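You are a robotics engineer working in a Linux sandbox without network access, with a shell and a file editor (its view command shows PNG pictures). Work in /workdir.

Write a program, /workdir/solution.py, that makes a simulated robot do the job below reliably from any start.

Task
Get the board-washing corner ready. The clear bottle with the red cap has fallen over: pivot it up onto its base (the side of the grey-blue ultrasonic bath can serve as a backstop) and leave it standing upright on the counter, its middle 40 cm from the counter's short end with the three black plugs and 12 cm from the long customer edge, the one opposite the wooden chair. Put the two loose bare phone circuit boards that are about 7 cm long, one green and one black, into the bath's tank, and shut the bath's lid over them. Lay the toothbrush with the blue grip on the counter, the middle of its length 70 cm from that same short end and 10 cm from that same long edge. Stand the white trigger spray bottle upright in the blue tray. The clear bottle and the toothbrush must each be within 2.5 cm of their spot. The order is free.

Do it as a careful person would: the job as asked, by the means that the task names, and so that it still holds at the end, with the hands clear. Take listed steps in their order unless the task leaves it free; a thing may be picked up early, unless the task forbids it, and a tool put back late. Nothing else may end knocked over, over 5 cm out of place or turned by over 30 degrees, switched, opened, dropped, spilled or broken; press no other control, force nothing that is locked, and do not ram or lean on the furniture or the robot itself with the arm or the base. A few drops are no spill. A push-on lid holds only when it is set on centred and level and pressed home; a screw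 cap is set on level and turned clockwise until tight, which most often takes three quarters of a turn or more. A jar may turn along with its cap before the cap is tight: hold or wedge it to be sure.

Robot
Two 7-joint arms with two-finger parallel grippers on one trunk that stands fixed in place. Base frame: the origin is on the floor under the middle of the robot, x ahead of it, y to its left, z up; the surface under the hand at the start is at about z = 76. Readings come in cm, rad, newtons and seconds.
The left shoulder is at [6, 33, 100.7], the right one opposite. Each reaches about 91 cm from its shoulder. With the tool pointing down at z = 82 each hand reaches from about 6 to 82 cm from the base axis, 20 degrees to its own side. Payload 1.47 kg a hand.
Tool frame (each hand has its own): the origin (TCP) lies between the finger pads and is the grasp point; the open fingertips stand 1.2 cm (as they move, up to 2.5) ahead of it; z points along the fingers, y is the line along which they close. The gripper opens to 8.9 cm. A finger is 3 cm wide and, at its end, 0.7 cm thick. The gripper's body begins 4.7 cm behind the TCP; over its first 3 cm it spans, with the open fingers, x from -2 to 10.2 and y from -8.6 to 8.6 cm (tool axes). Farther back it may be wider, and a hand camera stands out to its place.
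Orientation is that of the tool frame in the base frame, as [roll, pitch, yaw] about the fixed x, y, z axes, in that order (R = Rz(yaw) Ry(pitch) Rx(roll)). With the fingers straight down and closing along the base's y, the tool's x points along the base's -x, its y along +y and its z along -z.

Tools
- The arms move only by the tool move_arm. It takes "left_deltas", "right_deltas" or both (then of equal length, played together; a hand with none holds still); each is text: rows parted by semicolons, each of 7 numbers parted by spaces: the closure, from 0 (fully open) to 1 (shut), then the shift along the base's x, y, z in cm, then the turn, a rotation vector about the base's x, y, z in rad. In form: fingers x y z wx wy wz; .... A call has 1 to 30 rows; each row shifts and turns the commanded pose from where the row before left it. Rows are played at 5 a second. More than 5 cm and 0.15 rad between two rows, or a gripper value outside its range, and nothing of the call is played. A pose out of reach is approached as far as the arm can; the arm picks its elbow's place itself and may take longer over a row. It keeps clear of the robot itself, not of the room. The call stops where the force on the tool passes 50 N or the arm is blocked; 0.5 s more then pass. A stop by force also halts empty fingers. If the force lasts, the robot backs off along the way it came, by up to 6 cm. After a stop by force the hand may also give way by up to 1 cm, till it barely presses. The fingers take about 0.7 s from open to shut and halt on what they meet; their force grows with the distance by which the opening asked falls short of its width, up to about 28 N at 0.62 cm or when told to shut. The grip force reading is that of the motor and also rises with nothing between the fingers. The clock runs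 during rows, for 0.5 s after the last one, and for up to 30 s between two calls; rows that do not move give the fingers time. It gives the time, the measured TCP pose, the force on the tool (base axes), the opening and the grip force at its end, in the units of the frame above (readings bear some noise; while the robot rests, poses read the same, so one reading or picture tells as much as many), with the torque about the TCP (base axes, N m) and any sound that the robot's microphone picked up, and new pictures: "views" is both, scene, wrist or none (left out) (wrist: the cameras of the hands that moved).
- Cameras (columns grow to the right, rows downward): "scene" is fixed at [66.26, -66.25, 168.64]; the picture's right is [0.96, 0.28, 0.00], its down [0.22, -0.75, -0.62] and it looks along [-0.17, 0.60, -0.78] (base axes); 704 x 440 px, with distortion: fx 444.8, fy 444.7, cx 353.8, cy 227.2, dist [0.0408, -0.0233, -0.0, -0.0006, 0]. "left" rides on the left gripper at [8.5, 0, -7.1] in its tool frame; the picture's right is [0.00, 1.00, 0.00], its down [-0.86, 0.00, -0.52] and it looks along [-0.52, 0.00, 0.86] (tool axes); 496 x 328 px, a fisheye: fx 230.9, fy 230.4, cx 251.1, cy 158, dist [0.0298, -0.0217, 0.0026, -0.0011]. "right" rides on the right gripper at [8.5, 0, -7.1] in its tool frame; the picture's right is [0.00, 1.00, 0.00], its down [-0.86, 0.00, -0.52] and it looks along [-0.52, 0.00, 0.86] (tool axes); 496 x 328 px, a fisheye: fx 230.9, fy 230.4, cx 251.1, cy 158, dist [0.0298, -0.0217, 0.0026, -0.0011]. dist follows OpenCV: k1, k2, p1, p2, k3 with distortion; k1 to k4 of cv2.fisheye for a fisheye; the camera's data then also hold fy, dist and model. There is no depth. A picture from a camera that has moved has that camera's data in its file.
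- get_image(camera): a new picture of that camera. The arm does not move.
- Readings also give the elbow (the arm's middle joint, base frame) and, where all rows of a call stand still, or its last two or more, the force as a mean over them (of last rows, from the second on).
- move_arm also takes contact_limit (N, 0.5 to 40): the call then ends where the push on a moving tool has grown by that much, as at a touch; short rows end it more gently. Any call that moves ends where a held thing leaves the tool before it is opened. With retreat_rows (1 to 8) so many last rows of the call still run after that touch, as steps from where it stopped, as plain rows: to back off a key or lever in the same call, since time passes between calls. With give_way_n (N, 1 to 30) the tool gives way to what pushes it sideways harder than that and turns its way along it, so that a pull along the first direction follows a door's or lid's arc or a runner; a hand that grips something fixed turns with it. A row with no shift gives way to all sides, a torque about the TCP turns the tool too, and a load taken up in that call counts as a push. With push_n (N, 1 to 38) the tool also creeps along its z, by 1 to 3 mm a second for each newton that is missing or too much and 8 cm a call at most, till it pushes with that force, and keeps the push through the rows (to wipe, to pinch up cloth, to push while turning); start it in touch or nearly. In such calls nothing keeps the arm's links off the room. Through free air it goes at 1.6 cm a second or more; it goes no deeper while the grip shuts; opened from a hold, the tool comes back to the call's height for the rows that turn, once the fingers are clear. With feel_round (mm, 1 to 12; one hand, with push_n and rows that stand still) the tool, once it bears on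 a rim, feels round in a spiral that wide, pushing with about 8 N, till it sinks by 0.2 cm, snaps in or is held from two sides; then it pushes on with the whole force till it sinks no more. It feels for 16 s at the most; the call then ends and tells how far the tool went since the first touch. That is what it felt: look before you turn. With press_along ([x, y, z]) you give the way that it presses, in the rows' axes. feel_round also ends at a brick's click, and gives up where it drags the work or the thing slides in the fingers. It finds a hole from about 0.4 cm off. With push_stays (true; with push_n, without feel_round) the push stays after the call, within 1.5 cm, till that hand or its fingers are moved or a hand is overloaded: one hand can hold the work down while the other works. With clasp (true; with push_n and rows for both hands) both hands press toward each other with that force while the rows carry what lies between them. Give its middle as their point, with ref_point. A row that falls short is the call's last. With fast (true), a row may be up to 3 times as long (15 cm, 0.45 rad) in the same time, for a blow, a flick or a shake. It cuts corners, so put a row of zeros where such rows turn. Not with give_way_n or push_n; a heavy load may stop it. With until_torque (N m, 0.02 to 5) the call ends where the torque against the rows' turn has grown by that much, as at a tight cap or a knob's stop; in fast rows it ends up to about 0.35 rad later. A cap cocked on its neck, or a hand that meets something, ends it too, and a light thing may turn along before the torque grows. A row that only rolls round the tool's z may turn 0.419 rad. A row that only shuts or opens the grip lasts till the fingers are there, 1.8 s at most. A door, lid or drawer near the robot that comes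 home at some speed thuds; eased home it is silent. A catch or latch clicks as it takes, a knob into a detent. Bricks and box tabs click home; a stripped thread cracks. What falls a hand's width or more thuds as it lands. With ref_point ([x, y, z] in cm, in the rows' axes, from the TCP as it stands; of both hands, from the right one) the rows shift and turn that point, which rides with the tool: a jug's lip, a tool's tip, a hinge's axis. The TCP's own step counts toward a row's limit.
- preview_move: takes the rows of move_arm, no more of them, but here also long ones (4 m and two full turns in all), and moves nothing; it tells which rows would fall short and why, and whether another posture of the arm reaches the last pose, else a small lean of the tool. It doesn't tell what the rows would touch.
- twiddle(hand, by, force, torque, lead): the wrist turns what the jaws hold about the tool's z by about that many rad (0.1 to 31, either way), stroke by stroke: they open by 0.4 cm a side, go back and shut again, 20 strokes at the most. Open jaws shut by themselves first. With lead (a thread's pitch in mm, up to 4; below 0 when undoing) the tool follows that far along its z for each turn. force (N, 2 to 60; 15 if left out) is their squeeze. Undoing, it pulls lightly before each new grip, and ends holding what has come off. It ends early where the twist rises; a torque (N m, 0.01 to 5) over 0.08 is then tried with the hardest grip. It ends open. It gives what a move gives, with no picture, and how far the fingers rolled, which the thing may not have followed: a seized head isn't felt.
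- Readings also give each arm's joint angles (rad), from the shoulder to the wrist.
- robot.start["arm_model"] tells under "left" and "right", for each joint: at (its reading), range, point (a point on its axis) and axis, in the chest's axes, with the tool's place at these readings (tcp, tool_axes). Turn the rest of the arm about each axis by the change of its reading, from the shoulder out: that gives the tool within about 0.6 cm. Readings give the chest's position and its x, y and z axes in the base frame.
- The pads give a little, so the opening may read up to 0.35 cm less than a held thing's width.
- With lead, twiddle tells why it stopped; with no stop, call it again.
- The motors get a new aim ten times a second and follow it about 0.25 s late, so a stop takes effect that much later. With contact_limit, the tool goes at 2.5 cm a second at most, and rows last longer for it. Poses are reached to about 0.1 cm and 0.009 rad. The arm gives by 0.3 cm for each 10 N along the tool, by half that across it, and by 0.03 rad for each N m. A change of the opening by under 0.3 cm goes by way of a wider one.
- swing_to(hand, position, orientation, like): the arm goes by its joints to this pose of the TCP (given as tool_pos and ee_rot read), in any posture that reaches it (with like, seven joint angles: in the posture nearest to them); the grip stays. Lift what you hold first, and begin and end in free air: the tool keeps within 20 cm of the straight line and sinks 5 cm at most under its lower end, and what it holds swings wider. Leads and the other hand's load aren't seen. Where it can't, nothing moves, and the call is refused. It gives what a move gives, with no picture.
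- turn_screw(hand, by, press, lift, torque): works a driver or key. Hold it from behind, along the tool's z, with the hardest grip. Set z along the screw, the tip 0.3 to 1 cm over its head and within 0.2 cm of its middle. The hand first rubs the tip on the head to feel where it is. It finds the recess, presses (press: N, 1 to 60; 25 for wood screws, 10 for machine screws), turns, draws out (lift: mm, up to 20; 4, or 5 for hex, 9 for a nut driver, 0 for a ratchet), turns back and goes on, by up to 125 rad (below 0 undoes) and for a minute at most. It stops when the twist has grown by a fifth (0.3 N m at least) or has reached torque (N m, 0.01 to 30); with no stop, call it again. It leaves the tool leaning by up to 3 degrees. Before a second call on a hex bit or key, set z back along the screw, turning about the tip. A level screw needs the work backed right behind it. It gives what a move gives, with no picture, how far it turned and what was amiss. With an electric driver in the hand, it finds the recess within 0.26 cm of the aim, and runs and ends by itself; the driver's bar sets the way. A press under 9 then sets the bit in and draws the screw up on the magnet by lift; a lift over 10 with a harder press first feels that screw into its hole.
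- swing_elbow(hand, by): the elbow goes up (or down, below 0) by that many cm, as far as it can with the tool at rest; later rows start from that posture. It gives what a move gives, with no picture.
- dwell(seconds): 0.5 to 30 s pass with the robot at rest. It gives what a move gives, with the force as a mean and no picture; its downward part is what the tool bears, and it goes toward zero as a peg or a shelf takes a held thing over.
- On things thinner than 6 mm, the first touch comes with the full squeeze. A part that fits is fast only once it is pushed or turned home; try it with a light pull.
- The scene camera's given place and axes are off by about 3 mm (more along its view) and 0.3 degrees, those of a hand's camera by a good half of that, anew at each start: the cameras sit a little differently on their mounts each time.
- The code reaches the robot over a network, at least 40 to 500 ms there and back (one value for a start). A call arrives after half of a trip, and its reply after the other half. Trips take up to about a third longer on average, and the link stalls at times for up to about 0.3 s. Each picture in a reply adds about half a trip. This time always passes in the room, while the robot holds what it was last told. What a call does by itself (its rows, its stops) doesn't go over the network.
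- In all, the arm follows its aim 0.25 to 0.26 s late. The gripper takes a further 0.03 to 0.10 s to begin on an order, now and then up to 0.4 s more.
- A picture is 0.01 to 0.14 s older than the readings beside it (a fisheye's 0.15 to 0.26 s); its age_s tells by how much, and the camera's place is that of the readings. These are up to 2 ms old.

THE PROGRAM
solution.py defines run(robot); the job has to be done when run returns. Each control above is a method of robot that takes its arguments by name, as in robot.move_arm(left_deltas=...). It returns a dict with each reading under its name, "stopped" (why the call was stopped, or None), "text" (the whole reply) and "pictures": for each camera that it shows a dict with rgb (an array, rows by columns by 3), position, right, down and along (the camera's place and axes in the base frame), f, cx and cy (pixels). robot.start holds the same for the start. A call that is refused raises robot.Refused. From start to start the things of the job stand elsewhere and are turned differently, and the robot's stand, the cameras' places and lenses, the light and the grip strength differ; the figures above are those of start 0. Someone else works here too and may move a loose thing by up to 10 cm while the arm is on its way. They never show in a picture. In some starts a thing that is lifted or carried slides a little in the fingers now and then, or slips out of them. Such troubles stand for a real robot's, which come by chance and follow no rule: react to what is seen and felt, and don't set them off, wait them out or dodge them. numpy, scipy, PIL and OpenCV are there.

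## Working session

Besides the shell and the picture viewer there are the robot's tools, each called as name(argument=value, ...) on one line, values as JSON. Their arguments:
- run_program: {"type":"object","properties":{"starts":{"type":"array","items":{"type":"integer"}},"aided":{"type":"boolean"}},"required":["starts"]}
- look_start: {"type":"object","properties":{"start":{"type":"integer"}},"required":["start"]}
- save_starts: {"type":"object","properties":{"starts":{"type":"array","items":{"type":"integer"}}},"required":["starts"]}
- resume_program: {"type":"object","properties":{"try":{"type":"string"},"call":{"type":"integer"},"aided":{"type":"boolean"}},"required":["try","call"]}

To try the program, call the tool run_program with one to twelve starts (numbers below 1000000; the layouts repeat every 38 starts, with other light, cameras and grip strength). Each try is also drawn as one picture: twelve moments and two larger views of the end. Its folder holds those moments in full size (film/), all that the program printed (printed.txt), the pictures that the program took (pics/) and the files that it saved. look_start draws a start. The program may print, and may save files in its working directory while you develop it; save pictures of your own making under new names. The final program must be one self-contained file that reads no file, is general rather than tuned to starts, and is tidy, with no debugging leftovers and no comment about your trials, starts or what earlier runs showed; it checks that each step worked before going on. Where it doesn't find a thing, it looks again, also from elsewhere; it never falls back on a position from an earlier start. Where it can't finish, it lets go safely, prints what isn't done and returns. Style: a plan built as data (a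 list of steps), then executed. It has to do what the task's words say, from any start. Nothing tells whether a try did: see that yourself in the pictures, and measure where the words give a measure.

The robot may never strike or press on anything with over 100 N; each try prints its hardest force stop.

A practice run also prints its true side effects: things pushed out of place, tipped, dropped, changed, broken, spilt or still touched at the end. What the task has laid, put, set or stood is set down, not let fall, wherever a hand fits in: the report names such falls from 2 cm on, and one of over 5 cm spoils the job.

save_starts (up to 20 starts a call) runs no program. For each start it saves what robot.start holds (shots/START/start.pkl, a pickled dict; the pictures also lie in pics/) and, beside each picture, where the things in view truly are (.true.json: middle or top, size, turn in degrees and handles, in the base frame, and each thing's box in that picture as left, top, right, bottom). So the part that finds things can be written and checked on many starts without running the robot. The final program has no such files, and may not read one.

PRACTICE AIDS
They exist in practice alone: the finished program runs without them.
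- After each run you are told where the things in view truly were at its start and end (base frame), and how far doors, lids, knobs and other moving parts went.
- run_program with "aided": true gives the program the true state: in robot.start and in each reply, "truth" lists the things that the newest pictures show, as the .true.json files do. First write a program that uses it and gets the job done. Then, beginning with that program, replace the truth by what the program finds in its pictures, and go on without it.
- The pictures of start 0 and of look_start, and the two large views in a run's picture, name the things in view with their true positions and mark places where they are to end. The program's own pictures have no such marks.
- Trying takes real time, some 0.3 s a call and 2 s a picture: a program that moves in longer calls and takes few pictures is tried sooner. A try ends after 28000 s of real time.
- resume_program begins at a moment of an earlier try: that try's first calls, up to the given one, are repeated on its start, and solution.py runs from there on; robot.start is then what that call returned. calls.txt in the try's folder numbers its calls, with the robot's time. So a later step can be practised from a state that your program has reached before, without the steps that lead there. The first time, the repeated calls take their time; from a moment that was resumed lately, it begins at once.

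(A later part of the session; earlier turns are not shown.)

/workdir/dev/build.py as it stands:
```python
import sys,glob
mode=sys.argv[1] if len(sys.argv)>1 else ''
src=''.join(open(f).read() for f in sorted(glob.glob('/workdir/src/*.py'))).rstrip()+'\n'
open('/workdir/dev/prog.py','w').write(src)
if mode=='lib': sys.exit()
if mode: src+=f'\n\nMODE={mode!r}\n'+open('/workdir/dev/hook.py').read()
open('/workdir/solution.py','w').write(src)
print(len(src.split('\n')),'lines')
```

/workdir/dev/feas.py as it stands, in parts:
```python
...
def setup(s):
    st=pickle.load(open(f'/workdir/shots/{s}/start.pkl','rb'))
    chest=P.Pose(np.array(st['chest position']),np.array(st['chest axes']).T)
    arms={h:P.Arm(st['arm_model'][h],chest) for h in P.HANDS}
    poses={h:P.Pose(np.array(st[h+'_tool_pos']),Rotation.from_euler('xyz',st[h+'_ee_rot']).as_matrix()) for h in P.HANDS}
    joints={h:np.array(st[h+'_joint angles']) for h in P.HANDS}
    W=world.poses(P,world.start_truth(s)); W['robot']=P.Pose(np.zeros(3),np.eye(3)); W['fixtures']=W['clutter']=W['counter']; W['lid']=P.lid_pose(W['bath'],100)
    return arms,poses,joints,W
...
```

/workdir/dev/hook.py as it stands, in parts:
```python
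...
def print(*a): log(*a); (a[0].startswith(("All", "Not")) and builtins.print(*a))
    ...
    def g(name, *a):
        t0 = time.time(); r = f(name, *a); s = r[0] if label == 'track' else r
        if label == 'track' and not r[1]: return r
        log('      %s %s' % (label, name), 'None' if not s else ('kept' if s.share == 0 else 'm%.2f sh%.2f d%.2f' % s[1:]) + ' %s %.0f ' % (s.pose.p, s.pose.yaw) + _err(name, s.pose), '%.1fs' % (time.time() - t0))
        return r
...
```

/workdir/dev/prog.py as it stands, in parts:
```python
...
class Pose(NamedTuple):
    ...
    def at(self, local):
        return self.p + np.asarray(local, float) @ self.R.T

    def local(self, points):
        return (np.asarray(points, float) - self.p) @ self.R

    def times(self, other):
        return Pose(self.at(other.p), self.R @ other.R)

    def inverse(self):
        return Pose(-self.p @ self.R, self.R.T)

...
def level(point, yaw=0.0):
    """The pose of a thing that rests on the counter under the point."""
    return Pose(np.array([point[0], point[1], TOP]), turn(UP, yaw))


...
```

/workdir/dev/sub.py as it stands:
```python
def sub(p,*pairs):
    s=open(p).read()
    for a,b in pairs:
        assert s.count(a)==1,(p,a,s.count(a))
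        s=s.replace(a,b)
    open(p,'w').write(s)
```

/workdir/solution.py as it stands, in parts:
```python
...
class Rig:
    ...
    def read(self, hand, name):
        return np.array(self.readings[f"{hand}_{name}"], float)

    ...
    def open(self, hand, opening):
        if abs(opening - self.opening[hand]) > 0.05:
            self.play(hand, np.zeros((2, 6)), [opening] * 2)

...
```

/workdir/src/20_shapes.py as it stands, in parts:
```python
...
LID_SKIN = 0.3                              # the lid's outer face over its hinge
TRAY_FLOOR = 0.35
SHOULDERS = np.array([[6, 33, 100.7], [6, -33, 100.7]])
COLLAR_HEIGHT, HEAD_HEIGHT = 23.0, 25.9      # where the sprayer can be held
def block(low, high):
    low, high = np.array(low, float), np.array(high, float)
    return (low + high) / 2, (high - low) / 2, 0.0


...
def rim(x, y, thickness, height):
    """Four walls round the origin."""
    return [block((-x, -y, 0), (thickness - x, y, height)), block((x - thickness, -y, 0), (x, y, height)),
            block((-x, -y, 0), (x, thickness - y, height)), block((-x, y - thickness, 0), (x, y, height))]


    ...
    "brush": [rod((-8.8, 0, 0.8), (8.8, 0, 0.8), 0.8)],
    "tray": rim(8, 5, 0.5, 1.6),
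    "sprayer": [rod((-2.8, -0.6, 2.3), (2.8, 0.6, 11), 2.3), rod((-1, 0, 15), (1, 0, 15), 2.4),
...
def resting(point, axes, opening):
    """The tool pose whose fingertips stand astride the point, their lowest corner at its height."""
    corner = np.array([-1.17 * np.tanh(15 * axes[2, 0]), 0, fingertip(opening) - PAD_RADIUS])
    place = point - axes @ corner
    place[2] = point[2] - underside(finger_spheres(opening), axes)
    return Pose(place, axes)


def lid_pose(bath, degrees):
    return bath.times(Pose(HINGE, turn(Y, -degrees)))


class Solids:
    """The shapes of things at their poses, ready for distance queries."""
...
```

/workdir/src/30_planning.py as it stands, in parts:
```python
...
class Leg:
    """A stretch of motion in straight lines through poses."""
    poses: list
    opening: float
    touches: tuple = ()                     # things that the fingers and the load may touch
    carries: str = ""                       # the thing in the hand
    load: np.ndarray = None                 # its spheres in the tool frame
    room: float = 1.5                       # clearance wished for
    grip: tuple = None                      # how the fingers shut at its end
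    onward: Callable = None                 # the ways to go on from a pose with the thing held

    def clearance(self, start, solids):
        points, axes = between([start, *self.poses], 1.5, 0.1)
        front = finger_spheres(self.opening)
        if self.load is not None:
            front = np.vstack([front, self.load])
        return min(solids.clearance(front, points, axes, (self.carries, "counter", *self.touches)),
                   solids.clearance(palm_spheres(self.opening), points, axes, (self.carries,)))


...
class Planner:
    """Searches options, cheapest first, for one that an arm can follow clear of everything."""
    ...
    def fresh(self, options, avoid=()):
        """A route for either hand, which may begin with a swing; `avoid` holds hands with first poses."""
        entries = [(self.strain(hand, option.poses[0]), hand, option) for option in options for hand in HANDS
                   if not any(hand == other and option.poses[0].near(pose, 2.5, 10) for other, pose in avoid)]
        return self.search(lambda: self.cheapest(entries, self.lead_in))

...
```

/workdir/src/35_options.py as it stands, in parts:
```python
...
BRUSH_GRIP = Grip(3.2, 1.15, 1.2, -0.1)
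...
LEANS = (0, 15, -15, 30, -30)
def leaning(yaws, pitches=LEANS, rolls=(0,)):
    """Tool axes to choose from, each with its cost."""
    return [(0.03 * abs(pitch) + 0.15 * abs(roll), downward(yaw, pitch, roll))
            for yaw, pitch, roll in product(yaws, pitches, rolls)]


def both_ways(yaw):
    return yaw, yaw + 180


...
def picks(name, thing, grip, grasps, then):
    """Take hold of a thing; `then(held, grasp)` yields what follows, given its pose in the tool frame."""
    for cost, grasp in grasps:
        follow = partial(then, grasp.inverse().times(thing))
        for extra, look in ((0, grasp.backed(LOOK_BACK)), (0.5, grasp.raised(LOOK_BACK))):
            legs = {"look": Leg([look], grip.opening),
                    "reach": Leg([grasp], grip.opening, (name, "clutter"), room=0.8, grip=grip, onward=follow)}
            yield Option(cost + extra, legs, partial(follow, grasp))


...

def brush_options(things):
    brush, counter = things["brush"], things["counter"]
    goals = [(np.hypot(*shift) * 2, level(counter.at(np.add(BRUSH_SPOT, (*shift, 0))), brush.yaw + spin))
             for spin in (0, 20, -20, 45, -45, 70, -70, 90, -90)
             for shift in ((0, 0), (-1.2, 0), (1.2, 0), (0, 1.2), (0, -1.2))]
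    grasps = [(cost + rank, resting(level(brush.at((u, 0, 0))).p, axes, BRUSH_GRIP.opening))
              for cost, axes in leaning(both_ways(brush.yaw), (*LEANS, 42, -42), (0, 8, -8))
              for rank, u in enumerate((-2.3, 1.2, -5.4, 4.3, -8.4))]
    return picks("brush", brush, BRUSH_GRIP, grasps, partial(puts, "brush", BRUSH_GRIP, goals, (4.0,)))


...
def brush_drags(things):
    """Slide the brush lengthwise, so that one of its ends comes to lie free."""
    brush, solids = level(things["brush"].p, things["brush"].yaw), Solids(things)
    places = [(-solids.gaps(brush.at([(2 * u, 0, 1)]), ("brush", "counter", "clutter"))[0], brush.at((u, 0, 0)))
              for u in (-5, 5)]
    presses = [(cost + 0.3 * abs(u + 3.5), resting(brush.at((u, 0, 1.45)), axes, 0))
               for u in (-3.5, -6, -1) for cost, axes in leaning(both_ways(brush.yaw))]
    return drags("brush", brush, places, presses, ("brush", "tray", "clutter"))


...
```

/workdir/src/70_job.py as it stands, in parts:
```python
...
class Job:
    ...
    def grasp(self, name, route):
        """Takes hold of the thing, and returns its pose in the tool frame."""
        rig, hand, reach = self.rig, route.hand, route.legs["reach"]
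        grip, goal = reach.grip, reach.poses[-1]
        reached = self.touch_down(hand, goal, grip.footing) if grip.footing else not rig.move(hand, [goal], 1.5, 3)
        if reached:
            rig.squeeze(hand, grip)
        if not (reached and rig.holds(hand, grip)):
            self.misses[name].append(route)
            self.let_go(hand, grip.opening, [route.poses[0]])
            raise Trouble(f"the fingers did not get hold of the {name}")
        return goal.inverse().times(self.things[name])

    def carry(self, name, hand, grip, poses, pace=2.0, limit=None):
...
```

```bash
cd /workdir; export OMP_NUM_THREADS=1; python3 - <<'E'
import sys; sys.path.insert(0,'dev')
from sub import sub
sub('src/20_shapes.py',
('''TRAY_FLOOR = 0.35
''','''TRAY_FLOOR, TRAY_RIM = 0.35, 1.6
'''),
('''    "tray": rim(8, 5, 0.5, 1.6),''','''    "tray": [*rim(8, 5, 0.5, TRAY_RIM), block((-8, -5, 0), (8, 5, TRAY_FLOOR))],'''))
sub('src/30_planning.py',
('''    grip: tuple = None                      # how the fingers shut at its end
''','''    grip: tuple = None                      # how the fingers shut at its end
    held: Pose = None                       # the thing's pose in the tool frame after that
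'''))
sub('src/35_options.py',
('''        follow = partial(then, grasp.inverse().times(thing))
''','''        held = grasp.inverse().times(thing)
        follow = partial(then, held)
'''),
('''                    "reach": Leg([grasp], grip.opening, (name, "clutter"), room=0.8, grip=grip, onward=follow)}''',
 '''                    "reach": Leg([grasp], grip.opening, (name, "clutter"), room=0.8, grip=grip, held=held, onward=follow)}'''),
('''def brush_options(things):
    brush, counter = things["brush"], things["counter"]
''','''def over_tray(things, points):
    """How many of the points lie over the tray."""
    return np.all(np.abs(things["tray"].local(points)[:, :2]) < (7.9, 4.9), axis=1).sum() if "tray" in things else 0


def brush_options(things):
    """Hold the brush at one of several places; after a slip it may lie in the tray or across its rim."""
    brush, counter = level(things["brush"].p, things["brush"].yaw), things["counter"]
'''),
('''    grasps = [(cost + rank, resting(level(brush.at((u, 0, 0))).p, axes, BRUSH_GRIP.opening))
              for cost, axes in leaning(both_ways(brush.yaw), (*LEANS, 42, -42), (0, 8, -8))
              for rank, u in enumerate((-2.3, 1.2, -5.4, 4.3, -8.4))]
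    return picks("brush", brush, BRUSH_GRIP, grasps, partial(puts, "brush", BRUSH_GRIP, goals, (4.0,)))
''','''    for rank, u in enumerate((-2.3, 1.2, -5.4, 4.3, -8.4, 7.5)):
        ends_in = over_tray(things, brush.at([(u - 2, 0, 0), (u + 2, 0, 0)]))
        raised = brush.raised((0, TRAY_RIM + 0.3, TRAY_FLOOR + 0.3)[ends_in])
        grasps = [(cost + rank, resting(raised.at((u, 0, 0)), axes, BRUSH_GRIP.opening))
                  for cost, axes in leaning(both_ways(brush.yaw), (*LEANS, 42, -42), (0, 8, -8))]
        yield from picks("brush", raised, BRUSH_GRIP, grasps, partial(puts, "brush", BRUSH_GRIP, goals, (4.0,)))
'''),
('''    """Slide the brush lengthwise, so that one of its ends comes to lie free."""
    brush, solids = level(things["brush"].p, things["brush"].yaw), Solids(things)
''','''    """Slide the brush lengthwise along the counter, so that one of its ends comes to lie free."""
    brush, solids = level(things["brush"].p, things["brush"].yaw), Solids(things)
    if over_tray(things, brush.at([(u, 0, 0) for u in range(-9, 10)])):
        return []
'''))
sub('src/70_job.py',
('''        return goal.inverse().times(self.things[name])
''','''        return reach.held
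'''))
E
python3 dev/build.py lib; cat > dev/brushfeas.py <<'E'
import sys; sys.path.insert(0,'/workdir/dev')
from feas import *
rng=np.random.default_rng(0); bad=0
for s in (0,3,5,11,18,22,32,35):
    arms,poses,joints,W=setup(s); C=W['counter']; W['bottle']=P.level(C.at(P.BOTTLE_SPOT)); W['lid']=P.lid_pose(W['bath'],0)
    for b in P.BOARDS: W.pop(b,None)
    out=[]
    for x in np.arange(12,30,1.3):
        W['brush']=P.level(C.at((x,-68.5+rng.normal()*.5,0)),C.yaw+82+rng.normal()*4)
        pl=P.Planner(arms,poses,joints,P.Solids(W)); r=pl.fresh(P.brush_options(W))
        if r: g=r.legs['reach']; out.append('%.0f/%.1f'%(W['brush'].local(g.poses[-1].p)[0],g.poses[-1].times(g.held).p[2]-76))
        else: out.append('DRAG' if pl.fresh(P.brush_drags(W)) else 'NONE')
    print(s,*out,flush=True)
E
time python3 dev/brushfeas.py; python3 dev/feas.py
```

```text
0 -2/0.0 -2/0.0 -5/0.0 -6/0.0 -2/1.9 -5/0.0 -5/0.0 -2/1.9 -2/1.9 -2/1.9 -6/0.0 -2/1.9 -8/0.0 -6/0.0
3 -2/0.0 -2/0.0 -5/0.0 -6/0.0 1/1.9 -3/1.9 -5/0.0 -3/1.9 -3/1.9 -2/1.9 -5/1.9 1/1.9 -6/0.0 -5/0.0
5 -2/0.0 -2/0.0 -2/0.0 -2/0.0 -2/0.0 -2/0.0 -2/0.0 -2/0.0 -2/0.0 -2/0.0 -2/0.0 -2/0.0 -2/0.0 -2/0.0
11 -6/0.0 -8/0.0 -2/1.9 -2/1.9 -5/1.9 -2/0.7 -2/0.7 -2/0.7 -5/1.9 -2/0.7 -9/0.0 -8/0.0 -3/0.0 -2/0.0
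18 -2/0.0 -2/0.0 -2/0.0 -2/0.0 -2/0.0 -2/0.0 -2/0.0 -2/0.0 -2/0.0 -2/0.0 -2/0.0 -2/0.0 -2/0.0 -2/0.0
22 -2/0.0 -2/0.0 -2/0.0 -2/0.0 -2/0.0 -2/0.0 -2/0.0 -2/0.0 -2/0.0 -2/0.0 -2/0.0 -2/0.0 -2/0.0 -2/0.0
32 -2/0.0 -2/0.0 -5/0.0 -5/0.0 1/1.9 -5/0.0 -2/1.9 -2/1.9 -2/1.9 -2/1.9 -2/1.9 1/1.9 -8/0.0 -8/0.0
35 -2/0.0 -2/0.0 -3/0.0 1/0.0 DRAG NONE NONE NONE NONE DRAG DRAG -2/0.0 DRAG -2/0.0
3 [25. 57.] g:L00 c0.3(0) b:--(0) pv:R23 c0.3(0) as:L00 c0.6(0) b:L00 c0.3(1)! sp:L00 c0.5(0) lid:L29 c0.1(0) br:R00 c0.1(0) spr:R00 c0.7(0) n3
8 [30. 52.] g:L00 c0.3(1)! b:L00 c0.4(0) pv:R23 c0.7(0) sp:L00 c0.7(0) lid:L29 c0.2(0) br:R00 c0.4(0) spr:R00 c0.8(0) n3
11 [30. 62.] g:--(0) b:L00 c0.3(0)! pv:L13 c0.2(2)! as:L00 c0.3(0) g:--(0) sh:L14 c0.1(0) g:L00 c0.6(0) sp:L00 c0.5(0) lid:L29 c0.2(0) br:R00 c0.4(0) spr:R00 c0.9(0) n3
14 [35. 52.] g:--(0) b:L00 c0.7(0) pv:L13 c0.2(0) as:L00 c0.8(0) g:--(0) sh:L42 c0.3(0)! g:L00 c0.4(0) sp:L00 c0.9(0) lid:L21 c0.4(0) br:R00 c0.5(0)
real	3m5.110s
user	3m4.617s
sys	0m0.056s
```

```bash
cd /workdir
python3 dev/build.py; python3 -c "import ast;ast.parse(open('solution.py').read())"; grep -n "workdir\|open(" solution.py | head
```

```text
1820 lines
913:    def open(self, hand, opening):
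1407:        self.rig.open(hand, route.legs["look"].opening)
1509:                rig.open(hand, route.legs["look"].opening)
1551:        self.rig.open(hand, opening)
1641:        rig.open(hand, 0)
1648:        rig.open(hand, WIDEST)
```

run_program(starts=[154,156,158,159,161,164,165,167,168,169,171,172])

```text
start 154: the program ran to its end; ended at 415 s after 150 calls; force stops 0; side effects: none; picture: runs/017_start154/film.png
truly, at the start (base frame, cm): bath fluid bottle middle [52.8, 14.9, 79.2], turned 90.0 degrees; customer side top [47.5, -33.0, 76.0], turned 90.0 degrees; corroded green phone board middle [44.9, 31.6, 76.1], turned -76.0 degrees; ultrasonic tank top [68.5, 15.0, 81.3], turned 90.0 degrees; corroded black phone board middle [52.7, 26.3, 76.1], turned -141.0 degrees; bath lid middle [62.2, 15.0, 91.7], turned to 100.0 degrees (shut 0.0, open 100.0); board brush middle [72.5, -20.0, 76.8], turned 82.0 degrees; alcohol spray middle [46.6, -42.6, 89.5], turned -132.0 degrees; blue parts tray top [56.1, -13.3, 76.3], turned 108.0 degrees; lid middle [43.6, 14.9, 79.1], turned 90.0 degrees; alcohol spray trigger middle [49.0, -39.9, 98.5], turned to -0.0 degrees (shut 0.0, open 20.0); ultrasonic bath middle [68.5, 12.2, 80.9], turned 90.0 degrees
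truly, at the end (base frame, cm): bath fluid bottle middle [47.1, 7.0, 85.9], turned 4.0 degrees; customer side top [47.5, -33.0, 76.0], turned 90.0 degrees; bath lid middle [69.0, 15.0, 86.3], turned to -0.0 degrees (shut 0.0, open 100.0); board brush middle [45.4, -22.9, 76.8], turned 81.0 degrees; alcohol spray middle [55.9, -13.3, 89.9], turned -68.0 degrees; blue parts tray top [56.1, -13.3, 76.3], turned 108.0 degrees
truly, parts that move: bath lid turns from 0 (shut) to 100 (open) degrees: 100 at the start, -0 to 100 on the way, -0 at the end; alcohol spray trigger turns from 0 (shut) to 20 (open) degrees: -0 at the start, -0 to -0 on the way, -0 at the end; bath start key slides from 0 (shut) to 2 (open) mm: -0 at the start, -0 to -0 on the way, -0 at the end; warmer key slides from 0 (shut) to 2 (open) mm: -0 at the start, -0 to -0 on the way, -0 at the end; tweezer leg turns from 0 (shut) to 3 (open) degrees: -0 at the start, -0 to -0 on the way, -0 at the end
All steps are done.

start 156: the program ran to its end; ended at 455 s after 171 calls; force stops 0; side effects: none; picture: runs/017_start156/film.png
truly, at the start (base frame, cm): bath fluid bottle middle [57.8, 19.9, 79.2], turned 90.0 degrees; customer side top [52.5, -28.0, 76.0], turned 90.0 degrees; corroded green phone board middle [46.1, 39.2, 76.1], turned -139.0 degrees; ultrasonic tank top [73.5, 20.0, 81.3], turned 90.0 degrees; corroded black phone board middle [55.1, 35.7, 76.1], turned -157.0 degrees; bath lid middle [67.2, 20.0, 91.7], turned to 100.0 degrees (shut 0.0, open 100.0); board brush middle [77.5, -15.0, 76.8], turned 82.0 degrees; alcohol spray middle [45.4, -41.3, 89.5], turned 116.0 degrees; blue parts tray top [60.6, -11.5, 76.3], turned -82.0 degrees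; lid middle [48.6, 19.9, 79.1], turned 90.0 degrees; alcohol spray trigger middle [47.0, -44.6, 98.5], turned to -0.0 degrees (shut 0.0, open 20.0)
truly, at the end (base frame, cm): bath fluid bottle middle [52.0, 12.0, 85.9], turned 5.0 degrees; customer side top [52.5, -28.0, 76.0], turned 90.0 degrees; bath lid middle [74.0, 20.0, 86.3], turned to -0.0 degrees (shut 0.0, open 100.0); board brush middle [50.1, -17.8, 76.8], turned 83.0 degrees; alcohol spray middle [60.5, -12.0, 89.9], turned 94.0 degrees; blue parts tray top [60.6, -11.5, 76.3], turned -82.0 degrees
truly, parts that move: bath lid turns from 0 (shut) to 100 (open) degrees: 100 at the start, -0 to 100 on the way, -0 at the end; alcohol spray trigger turns from 0 (shut) to 20 (open) degrees: -0 at the start, -0 to -0 on the way, -0 at the end; bath start key slides from 0 (shut) to 2 (open) mm: -0 at the start, -0 to -0 on the way, -0 at the end; warmer key slides from 0 (shut) to 2 (open) mm: -0 at the start, -0 to -0 on the way, -0 at the end; tweezer leg turns from 0 (shut) to 3 (open) degrees: -0 at the start, -0 to -0 on the way, -0 at the end
put the green board into the tank if it lies free: the fingers did not get hold of the green board
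All steps are done.

start 158: the program ran to its end; ended at 492 s after 210 calls; force stops 0; side effects: none; picture: runs/017_start158/film.png
truly, at the start (base frame, cm): bath fluid bottle middle [52.8, 14.9, 79.2], turned 90.0 degrees; customer side top [47.5, -33.0, 76.0], turned 90.0 degrees; corroded green phone board middle [56.8, 21.0, 76.1], turned 161.0 degrees; ultrasonic tank top [68.5, 15.0, 81.3], turned 90.0 degrees; corroded black phone board middle [54.4, 31.8, 76.1], turned 1.0 degrees; bath lid middle [62.2, 15.0, 91.7], turned to 100.0 degrees (shut 0.0, open 100.0); board brush middle [72.5, -20.0, 76.8], turned 82.0 degrees; alcohol spray middle [47.7, -72.3, 89.5], turned -165.0 degrees; blue parts tray top [57.0, -17.0, 76.3], turned 90.0 degrees; lid middle [43.6, 14.9, 79.1], turned 90.0 degrees; blue parts tray middle [57.0, -17.0, 76.8], turned 90.0 degrees
truly, at the end (base frame, cm): bath fluid bottle middle [47.3, 6.7, 85.9], turned 3.0 degrees; customer side top [47.5, -33.0, 76.0], turned 90.0 degrees; bath lid middle [69.0, 15.0, 86.3], turned to -0.0 degrees (shut 0.0, open 100.0); board brush middle [45.4, -23.3, 76.8], turned 83.0 degrees; alcohol spray middle [55.0, -16.7, 89.9], turned -90.0 degrees; blue parts tray top [56.8, -17.0, 76.3], turned 90.0 degrees
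truly, parts that move: bath lid turns from 0 (shut) to 100 (open) degrees: 100 at the start, -0 to 100 on the way, -0 at the end; alcohol spray trigger turns from 0 (shut) to 20 (open) degrees: -0 at the start, -0 to -0 on the way, -0 at the end; bath start key slides from 0 (shut) to 2 (open) mm: -0 at the start, -0 to -0 on the way, -0 at the end; warmer key slides from 0 (shut) to 2 (open) mm: -0 at the start, -0 to -0 on the way, -0 at the end; tweezer leg turns from 0 (shut) to 3 (open) degrees: -0 at the start, -0 to -0 on the way, -0 at the end; fan key slides from 0 (shut) to 2 (open) mm: -0 at the start, -0 to -0 on the way, -0 at the end
put the green board into the tank if it lies free: no free way to handle the green board was found
put the green board into the tank: the fingers did not get hold of the green board
All steps are done.

start 159: the program ran to its end; ended at 551 s after 247 calls; force stops 0; side effects: none; picture: runs/017_start159/film.png
truly, at the start (base frame, cm): bath fluid bottle middle [56.2, 10.1, 79.2], turned 97.0 degrees; customer side top [52.5, -33.0, 76.0], turned 90.0 degrees; corroded green phone board middle [57.9, 18.1, 76.1], turned 113.0 degrees; ultrasonic tank top [73.5, 15.0, 81.3], turned 90.0 degrees; corroded black phone board middle [44.6, 17.6, 76.1], turned 118.0 degrees; bath lid middle [67.2, 15.0, 91.7], turned to 100.0 degrees (shut 0.0, open 100.0); board brush middle [77.5, -20.0, 76.8], turned 82.0 degrees; alcohol spray middle [51.7, -68.1, 89.5], turned 135.0 degrees; blue parts tray top [62.0, -17.0, 76.3], turned 90.0 degrees; lid middle [47.1, 9.0, 79.1], turned 97.0 degrees
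truly, at the end (base frame, cm): bath fluid bottle middle [52.5, 7.0, 85.9], turned 152.0 degrees; customer side top [52.5, -33.0, 76.0], turned 90.0 degrees; bath lid middle [74.0, 15.0, 86.3], turned to -0.0 degrees (shut 0.0, open 100.0); board brush middle [50.0, -23.1, 76.8], turned 83.0 degrees; alcohol spray middle [61.2, -17.4, 89.9], turned 92.0 degrees; blue parts tray top [61.6, -17.0, 76.3], turned 90.0 degrees
truly, parts that move: bath lid turns from 0 (shut) to 100 (open) degrees: 100 at the start, -0 to 100 on the way, -0 at the end; alcohol spray trigger turns from 0 (shut) to 20 (open) degrees: -0 at the start, -0 to -0 on the way, -0 at the end; bath start key slides from 0 (shut) to 2 (open) mm: -0 at the start, -0 to -0 on the way, -0 at the end; warmer key slides from 0 (shut) to 2 (open) mm: -0 at the start, -0 to -0 on the way, -0 at the end; tweezer leg turns from 0 (shut) to 3 (open) degrees: -0 at the start, -0 to -0 on the way, -0 at the end; fan key slides from 0 (shut) to 2 (open) mm: -0 at the start, -0 to -0 on the way, -0 at the end
put the green board into the tank if it lies free: no free way to handle the green board was found
put the green board into the tank: the left arm fell short of its pose
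put the green board into the tank: the left arm fell short of its pose
put the green board into the tank: the left arm fell short of its pose
put the green board into the tank: the left arm fell short of its pose
stand the bottle on its spot: the left arm fell short of its pose
stand the bottle on its spot: the left arm fell short of its pose
stand the bottle on its spot: the left arm fell short of its pose
stand the bottle on its spot: the left arm fell short of its pose
shut the lid: a board is still outside the tank
lay the toothbrush on its spot: the left arm fell short of its pose
lay the toothbrush on its spot: the left arm fell short of its pose
lay the toothbrush on its spot: the left arm fell short of its pose
lay the toothbrush on its spot: the left arm fell short of its pose
stand the spray bottle in the tray: the left arm fell short of its pose
stand the spray bottle in the tray: the left arm fell short of its pose
stand the spray bottle in the tray: the left arm fell short of its pose
stand the spray bottle in the tray: the left arm fell short of its pose
inspect the work: the left arm fell short of its pose
put the green board into the tank if it lies free: the left arm fell short of its pose
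put the green board into the tank if it lies free: the left arm fell short of its pose
put the green board into the tank if it lies free: the left arm fell short of its pose
put the green board into the tank if it lies free: the left arm fell short of its pose
stand the bottle clear of the boards: the left arm fell short of its pose
stand the bottle clear of the boards: the left arm fell short of its pose
stand the bottle clear of the boards: the left arm fell short of its pose
stand the bottle clear of the boards: the left arm fell short of its pose
put the green board into the tank: the left arm fell short of its pose
put the green board into the tank: the green board has fallen into the tank
All steps are done.

start 161: the program ran to its end; ended at 522 s after 204 calls; force stops 0; side effects: none; picture: runs/017_start161/film.png
truly, at the start (base frame, cm): bath fluid bottle middle [52.3, 22.4, 79.2], turned 93.0 degrees; customer side top [47.5, -23.0, 76.0], turned 90.0 degrees; corroded green phone board middle [55.5, 28.6, 76.1], turned 113.0 degrees; ultrasonic tank top [68.5, 25.0, 81.3], turned 90.0 degrees; corroded black phone board middle [40.4, 44.2, 76.1], turned -63.0 degrees; bath lid middle [62.2, 25.0, 91.7], turned to 100.0 degrees (shut 0.0, open 100.0); board brush middle [72.5, -10.0, 76.8], turned 82.0 degrees; alcohol spray middle [41.7, -48.4, 89.5], turned -66.0 degrees; blue parts tray top [53.9, 1.1, 76.3], turned 91.0 degrees; blue parts tray middle [53.9, 1.1, 76.8], turned 91.0 degrees; alcohol spray trigger middle [40.2, -45.0, 98.5], turned to -0.0 degrees (shut 0.0, open 20.0); lid middle [43.2, 21.9, 79.1], turned 93.0 degrees; black phone battery middle [66.0, -7.5, 76.3], turned 86.0 degrees
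truly, at the end (base frame, cm): bath fluid bottle middle [47.2, 16.7, 85.9], turned 179.0 degrees; customer side top [47.5, -23.0, 76.0], turned 90.0 degrees; ultrasonic tank top [68.5, 25.0, 81.3], turned 90.0 degrees; bath lid middle [69.0, 25.0, 86.3], turned to -0.0 degrees (shut 0.0, open 100.0); board brush middle [45.2, -13.0, 76.8], turned 83.0 degrees; alcohol spray middle [54.0, 1.9, 89.9], turned -84.0 degrees; blue parts tray top [53.9, 1.1, 76.3], turned 91.0 degrees
truly, parts that move: bath lid turns from 0 (shut) to 100 (open) degrees: 100 at the start, -0 to 100 on the way, -0 at the end; alcohol spray trigger turns from 0 (shut) to 20 (open) degrees: -0 at the start, -0 to -0 on the way, -0 at the end; bath start key slides from 0 (shut) to 2 (open) mm: -0 at the start, -0 to -0 on the way, -0 at the end; warmer key slides from 0 (shut) to 2 (open) mm: -0 at the start, -0 to -0 on the way, -0 at the end; tweezer leg turns from 0 (shut) to 3 (open) degrees: -0 at the start, -0 to -0 on the way, -0 at the end
put the green board into the tank if it lies free: no free way to handle the green board was found
All steps are done.

start 164: the program ran to its end; ended at 458 s after 187 calls; force stops 0; side effects: none; picture: runs/017_start164/film.png
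truly, at the start (base frame, cm): bath fluid bottle middle [57.8, 24.9, 79.2], turned 90.0 degrees; customer side top [52.5, -23.0, 76.0], turned 90.0 degrees; corroded green phone board middle [42.5, 39.9, 76.1], turned 109.0 degrees; ultrasonic tank top [73.5, 25.0, 81.3], turned 90.0 degrees; corroded black phone board middle [62.5, 32.0, 76.1], turned -115.0 degrees; bath lid middle [67.2, 25.0, 91.7], turned to 100.0 degrees (shut 0.0, open 100.0); board brush middle [77.5, -10.0, 76.8], turned 82.0 degrees; alcohol spray middle [58.7, -50.5, 89.5], turned 90.0 degrees; blue parts tray top [62.0, -7.0, 76.3], turned 90.0 degrees; lid middle [48.6, 24.9, 79.1], turned 90.0 degrees; blue parts tray middle [62.0, -7.0, 76.8], turned 90.0 degrees; ultrasonic bath middle [73.5, 22.2, 80.9], turned 90.0 degrees; bath start key middle [76.1, 14.3, 83.1], slid to -0.0 (shut 0.0, open 0.2)
truly, at the end (base frame, cm): bath fluid bottle middle [51.9, 17.1, 85.9], turned 5.0 degrees; customer side top [52.5, -23.0, 76.0], turned 90.0 degrees; bath lid middle [74.0, 25.0, 86.3], turned to -0.0 degrees (shut 0.0, open 100.0); board brush middle [50.4, -12.9, 76.8], turned 82.0 degrees; alcohol spray middle [60.0, -7.5, 89.9], turned 91.0 degrees; blue parts tray top [61.8, -7.0, 76.3], turned 90.0 degrees
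truly, parts that move: bath lid turns from 0 (shut) to 100 (open) degrees: 100 at the start, -0 to 100 on the way, -0 at the end; bath start key slides from 0 (shut) to 2 (open) mm: -0 at the start, -0 to -0 on the way, -0 at the end; alcohol spray trigger turns from 0 (shut) to 20 (open) degrees: -0 at the start, -0 to -0 on the way, -0 at the end; warmer key slides from 0 (shut) to 2 (open) mm: -0 at the start, -0 to -0 on the way, -0 at the end; tweezer leg turns from 0 (shut) to 3 (open) degrees: -0 at the start, -0 to -0 on the way, -0 at the end
put the black board into the tank if it lies free: no free way to handle the black board was found
All steps are done.

start 165: the program ran to its end; ended at 590 s after 235 calls; force stops 0; side effects: none; picture: runs/017_start165/film.png
truly, at the start (base frame, cm): bath fluid bottle middle [52.8, 19.9, 79.2], turned 90.0 degrees; customer side top [47.5, -28.0, 76.0], turned 90.0 degrees; corroded green phone board middle [41.3, 31.4, 76.1], turned -75.0 degrees; ultrasonic tank top [68.5, 20.0, 81.3], turned 90.0 degrees; corroded black phone board middle [55.8, 27.3, 76.1], turned 22.0 degrees; bath lid middle [62.2, 20.0, 91.7], turned to 100.0 degrees (shut 0.0, open 100.0); board brush middle [72.5, -15.0, 76.8], turned 82.0 degrees; alcohol spray middle [55.5, -60.1, 89.5], turned -88.0 degrees; blue parts tray top [56.3, -15.7, 76.3], turned 87.0 degrees; lid middle [43.6, 19.9, 79.1], turned 90.0 degrees; blue parts tray middle [56.3, -15.7, 76.8], turned 87.0 degrees; black phone battery middle [66.0, -12.5, 76.3], turned 86.0 degrees
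truly, at the end (base frame, cm): bath fluid bottle middle [47.2, 12.0, 85.9], turned 4.0 degrees; customer side top [47.5, -28.0, 76.0], turned 90.0 degrees; bath lid middle [69.0, 20.0, 86.3], turned to -0.0 degrees (shut 0.0, open 100.0); board brush middle [45.3, -18.1, 76.8], turned 81.0 degrees; alcohol spray middle [52.5, -15.3, 89.9], turned -96.0 degrees; blue parts tray top [54.2, -15.5, 76.3], turned 85.0 degrees
truly, parts that move: bath lid turns from 0 (shut) to 100 (open) degrees: 100 at the start, -0 to 100 on the way, -0 at the end; alcohol spray trigger turns from 0 (shut) to 20 (open) degrees: -0 at the start, -0 to -0 on the way, -0 at the end; bath start key slides from 0 (shut) to 2 (open) mm: -0 at the start, -0 to -0 on the way, -0 at the end; warmer key slides from 0 (shut) to 2 (open) mm: -0 at the start, -0 to -0 on the way, -0 at the end; tweezer leg turns from 0 (shut) to 3 (open) degrees: -0 at the start, -0 to -0 on the way, -0 at the end
stand the spray bottle in the tray: the tray is not to be seen
stand the spray bottle in the tray: the tray is not to be seen
stand the spray bottle in the tray: the tray is not to be seen
Not done: stand the spray bottle in the tray

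start 167: the program ran to its end; ended at 395 s after 181 calls; force stops 0; side effects: none; picture: runs/017_start167/film.png
truly, at the start (base frame, cm): bath fluid bottle middle [52.8, 24.9, 79.2], turned 90.0 degrees; customer side top [47.5, -23.0, 76.0], turned 90.0 degrees; corroded green phone board middle [41.7, 42.4, 76.1], turned 1.0 degrees; ultrasonic tank top [68.5, 25.0, 81.3], turned 90.0 degrees; corroded black phone board middle [44.3, 28.6, 76.1], turned -128.0 degrees; bath lid middle [62.2, 25.0, 91.7], turned to 100.0 degrees (shut 0.0, open 100.0); board brush middle [72.5, -10.0, 76.8], turned 82.0 degrees; alcohol spray middle [47.8, -39.0, 89.5], turned 102.0 degrees; blue parts tray top [54.9, -17.0, 76.3], turned -91.0 degrees; lid middle [43.6, 24.9, 79.1], turned 90.0 degrees; blue parts tray middle [54.9, -17.0, 76.8], turned -91.0 degrees; alcohol spray trigger middle [48.5, -42.6, 98.5], turned to -0.0 degrees (shut 0.0, open 20.0); black phone battery middle [66.0, -7.5, 76.3], turned 86.0 degrees; ultrasonic bath middle [68.5, 22.3, 80.9], turned 90.0 degrees; ultrasonic bath plug middle [67.0, 50.9, 87.5], turned 0.0 degrees; blue phone battery middle [66.5, 2.5, 76.3], turned 104.0 degrees
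truly, at the end (base frame, cm): bath fluid bottle middle [47.4, 16.5, 85.9], turned 5.0 degrees; customer side top [47.5, -23.0, 76.0], turned 90.0 degrees; ultrasonic tank top [68.5, 25.0, 81.3], turned 90.0 degrees; bath lid middle [69.0, 25.0, 86.3], turned to -0.0 degrees (shut 0.0, open 100.0); board brush middle [45.8, -13.1, 76.8], turned 82.0 degrees; alcohol spray middle [54.6, -17.5, 89.9], turned 86.0 degrees
truly, parts that move: bath lid turns from 0 (shut) to 100 (open) degrees: 100 at the start, -0 to 100 on the way, -0 at the end; alcohol spray trigger turns from 0 (shut) to 20 (open) degrees: -0 at the start, -0 to -0 on the way, -0 at the end; bath start key slides from 0 (shut) to 2 (open) mm: -0 at the start, -0 to -0 on the way, -0 at the end; warmer key slides from 0 (shut) to 2 (open) mm: -0 at the start, -0 to -0 on the way, -0 at the end; tweezer leg turns from 0 (shut) to 3 (open) degrees: -0 at the start, -0 to -0 on the way, -0 at the end
put the black board into the tank if it lies free: no free way to handle the black board was found
All steps are done.

start 168: the program ran to its end; ended at 371 s after 161 calls; force stops 0; side effects: none; picture: runs/017_start168/film.png
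truly, at the start (base frame, cm): bath fluid bottle middle [57.9, 18.4, 79.2], turned 89.0 degrees; customer side top [52.5, -28.0, 76.0], turned 90.0 degrees; corroded green phone board middle [49.6, 25.7, 76.1], turned -11.0 degrees; ultrasonic tank top [73.6, 20.0, 81.3], turned 90.0 degrees; corroded black phone board middle [41.9, 32.9, 76.1], turned 82.0 degrees; bath lid middle [67.3, 20.0, 91.7], turned to 100.0 degrees (shut 0.0, open 100.0); board brush middle [77.5, -15.0, 76.8], turned 82.0 degrees; alcohol spray middle [43.1, -50.1, 89.5], turned 84.0 degrees; blue parts tray top [60.0, -15.0, 76.3], turned 99.0 degrees; lid middle [48.7, 18.6, 79.1], turned 89.0 degrees; blue parts tray middle [60.0, -15.0, 76.8], turned 99.0 degrees
truly, at the end (base frame, cm): bath fluid bottle middle [52.2, 11.7, 85.9], turned 173.0 degrees; customer side top [52.5, -28.0, 76.0], turned 90.0 degrees; bath lid middle [74.0, 20.0, 86.3], turned to -0.0 degrees (shut 0.0, open 100.0); board brush middle [50.4, -18.5, 76.8], turned 82.0 degrees; alcohol spray middle [60.0, -15.7, 89.9], turned 96.0 degrees; blue parts tray top [60.0, -15.0, 76.3], turned 99.0 degrees
truly, parts that move: bath lid turns from 0 (shut) to 100 (open) degrees: 100 at the start, -0 to 100 on the way, -0 at the end; alcohol spray trigger turns from 0 (shut) to 20 (open) degrees: -0 at the start, -0 to -0 on the way, -0 at the end; bath start key slides from 0 (shut) to 2 (open) mm: -0 at the start, -0 to -0 on the way, -0 at the end; warmer key slides from 0 (shut) to 2 (open) mm: -0 at the start, -0 to -0 on the way, -0 at the end; tweezer leg turns from 0 (shut) to 3 (open) degrees: -0 at the start, -0 to -0 on the way, -0 at the end
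All steps are done.

start 169: the program ran to its end; ended at 372 s after 160 calls; force stops 0; side effects: none; picture: runs/017_start169/film.png
truly, at the start (base frame, cm): bath fluid bottle middle [52.8, 19.9, 79.2], turned 90.0 degrees; customer side top [47.5, -28.0, 76.0], turned 90.0 degrees; corroded green phone board middle [38.1, 31.6, 76.1], turned 6.0 degrees; ultrasonic tank top [68.5, 20.0, 81.3], turned 90.0 degrees; corroded black phone board middle [47.8, 33.6, 76.1], turned -51.0 degrees; bath lid middle [62.2, 20.0, 91.7], turned to 100.0 degrees (shut 0.0, open 100.0); board brush middle [72.5, -15.0, 76.8], turned 82.0 degrees; alcohol spray middle [49.2, -70.7, 89.5], turned -167.0 degrees; blue parts tray top [56.2, -14.8, 76.3], turned 87.0 degrees; lid middle [43.6, 19.9, 79.1], turned 90.0 degrees; blue parts tray middle [56.2, -14.8, 76.8], turned 87.0 degrees; black phone battery middle [66.0, -12.5, 76.3], turned 86.0 degrees
truly, at the end (base frame, cm): bath fluid bottle middle [47.2, 11.7, 85.9], turned 4.0 degrees; customer side top [47.5, -28.0, 76.0], turned 90.0 degrees; bath lid middle [69.0, 20.0, 86.3], turned to -0.0 degrees (shut 0.0, open 100.0); board brush middle [45.3, -18.3, 76.8], turned 82.0 degrees; alcohol spray middle [56.2, -14.5, 89.9], turned -97.0 degrees; blue parts tray top [56.2, -14.8, 76.3], turned 87.0 degrees
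truly, parts that move: bath lid turns from 0 (shut) to 100 (open) degrees: 100 at the start, -0 to 100 on the way, -0 at the end; alcohol spray trigger turns from 0 (shut) to 20 (open) degrees: -0 at the start, -0 to -0 on the way, -0 at the end; bath start key slides from 0 (shut) to 2 (open) mm: -0 at the start, -0 to -0 on the way, -0 at the end; warmer key slides from 0 (shut) to 2 (open) mm: -0 at the start, -0 to -0 on the way, -0 at the end; tweezer leg turns from 0 (shut) to 3 (open) degrees: -0 at the start, -0 to -0 on the way, -0 at the end; fan rotor turns from 0 (shut) to 360 (open) degrees: 0 at the start, 0 to 0 on the way, 0 at the end; fan key slides from 0 (shut) to 2 (open) mm: -0 at the start, -0 to -0 on the way, -0 at the end
All steps are done.

start 171: the program ran to its end; ended at 486 s after 197 calls; force stops 0; side effects: none; picture: runs/017_start171/film.png
truly, at the start (base frame, cm): bath fluid bottle middle [57.8, 19.9, 79.2], turned 90.0 degrees; customer side top [52.5, -28.0, 76.0], turned 90.0 degrees; corroded green phone board middle [53.9, 33.1, 76.1], turned 160.0 degrees; ultrasonic tank top [73.5, 20.0, 81.3], turned 90.0 degrees; corroded black phone board middle [43.0, 28.6, 76.1], turned -143.0 degrees; bath lid middle [67.2, 20.0, 91.7], turned to 100.0 degrees (shut 0.0, open 100.0); board brush middle [77.5, -15.0, 76.8], turned 82.0 degrees; alcohol spray middle [44.1, -39.0, 89.5], turned -61.0 degrees; blue parts tray top [60.0, -24.8, 76.3], turned -87.0 degrees; alcohol spray trigger middle [42.3, -35.8, 98.5], turned to -0.0 degrees (shut 0.0, open 20.0); lid middle [48.6, 19.9, 79.1], turned 90.0 degrees
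truly, at the end (base frame, cm): bath fluid bottle middle [52.4, 11.8, 85.9], turned 4.0 degrees; customer side top [52.5, -28.0, 76.0], turned 90.0 degrees; bath lid middle [74.0, 20.0, 86.3], turned to -0.0 degrees (shut 0.0, open 100.0); board brush middle [50.7, -18.4, 76.8], turned 82.0 degrees; alcohol spray middle [60.3, -24.2, 89.9], turned -85.0 degrees; blue parts tray top [60.0, -24.8, 76.3], turned -87.0 degrees
truly, parts that move: bath lid turns from 0 (shut) to 100 (open) degrees: 100 at the start, -0 to 100 on the way, -0 at the end; alcohol spray trigger turns from 0 (shut) to 20 (open) degrees: -0 at the start, -0 to -0 on the way, -0 at the end; bath start key slides from 0 (shut) to 2 (open) mm: -0 at the start, -0 to -0 on the way, -0 at the end; warmer key slides from 0 (shut) to 2 (open) mm: -0 at the start, -0 to -0 on the way, -0 at the end; tweezer leg turns from 0 (shut) to 3 (open) degrees: -0 at the start, -0 to -0 on the way, -0 at the end
put the green board into the tank if it lies free: the left arm stopped in row 5 (left hand): the held thing left the tool; the commanded pose is now the measured one
put the green board into the tank if it lies free: the green board has fallen into the tank
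stand the spray bottle in the tray: the sprayer has slid down in the fingers or met something
All steps are done.

start 172: the program ran to its end; ended at 500 s after 193 calls; force stops 0; side effects: none; picture: runs/017_start172/film.png
truly, at the start (base frame, cm): bath fluid bottle middle [57.5, 19.8, 79.5], turned 90.0 degrees; customer side top [52.5, -28.0, 76.0], turned 90.0 degrees; corroded green phone board middle [58.2, 20.2, 76.1], turned 167.0 degrees; ultrasonic tank top [73.5, 20.0, 81.3], turned 90.0 degrees; corroded black phone board middle [56.3, 27.4, 76.1], turned -163.0 degrees; bath lid middle [67.2, 20.0, 91.7], turned to 100.0 degrees (shut 0.0, open 100.0); board brush middle [77.5, -15.0, 76.8], turned 82.0 degrees; alcohol spray middle [52.9, -49.6, 89.5], turned -175.0 degrees; blue parts tray top [61.5, -3.3, 76.3], turned -96.0 degrees; lid middle [48.3, 19.9, 79.5], turned 90.0 degrees; alcohol spray trigger middle [56.5, -49.3, 98.5], turned to -0.0 degrees (shut 0.0, open 20.0)
truly, at the end (base frame, cm): bath fluid bottle middle [52.0, 12.0, 85.9], turned -155.0 degrees; customer side top [52.5, -28.0, 76.0], turned 90.0 degrees; bath lid middle [74.0, 20.0, 86.3], turned to -0.0 degrees (shut 0.0, open 100.0); board brush middle [50.0, -17.9, 76.8], turned 83.0 degrees; alcohol spray middle [61.2, -2.5, 89.9], turned -102.0 degrees; blue parts tray top [61.5, -3.3, 76.3], turned -96.0 degrees
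truly, parts that move: bath lid turns from 0 (shut) to 100 (open) degrees: 100 at the start, -0 to 100 on the way, -0 at the end; alcohol spray trigger turns from 0 (shut) to 20 (open) degrees: -0 at the start, -0 to -0 on the way, -0 at the end; bath start key slides from 0 (shut) to 2 (open) mm: -0 at the start, -0 to -0 on the way, -0 at the end; warmer key slides from 0 (shut) to 2 (open) mm: -0 at the start, -0 to -0 on the way, -0 at the end; tweezer leg turns from 0 (shut) to 3 (open) degrees: -0 at the start, -0 to -0 on the way, -0 at the end
put the green board into the tank if it lies free: the green board is not in sight yet
put the green board into the tank: the left arm stopped in row 15 (left hand): the held thing left the tool; the commanded pose is now the measured one
put the green board into the tank: the green board has fallen into the tank
All steps are done.
```

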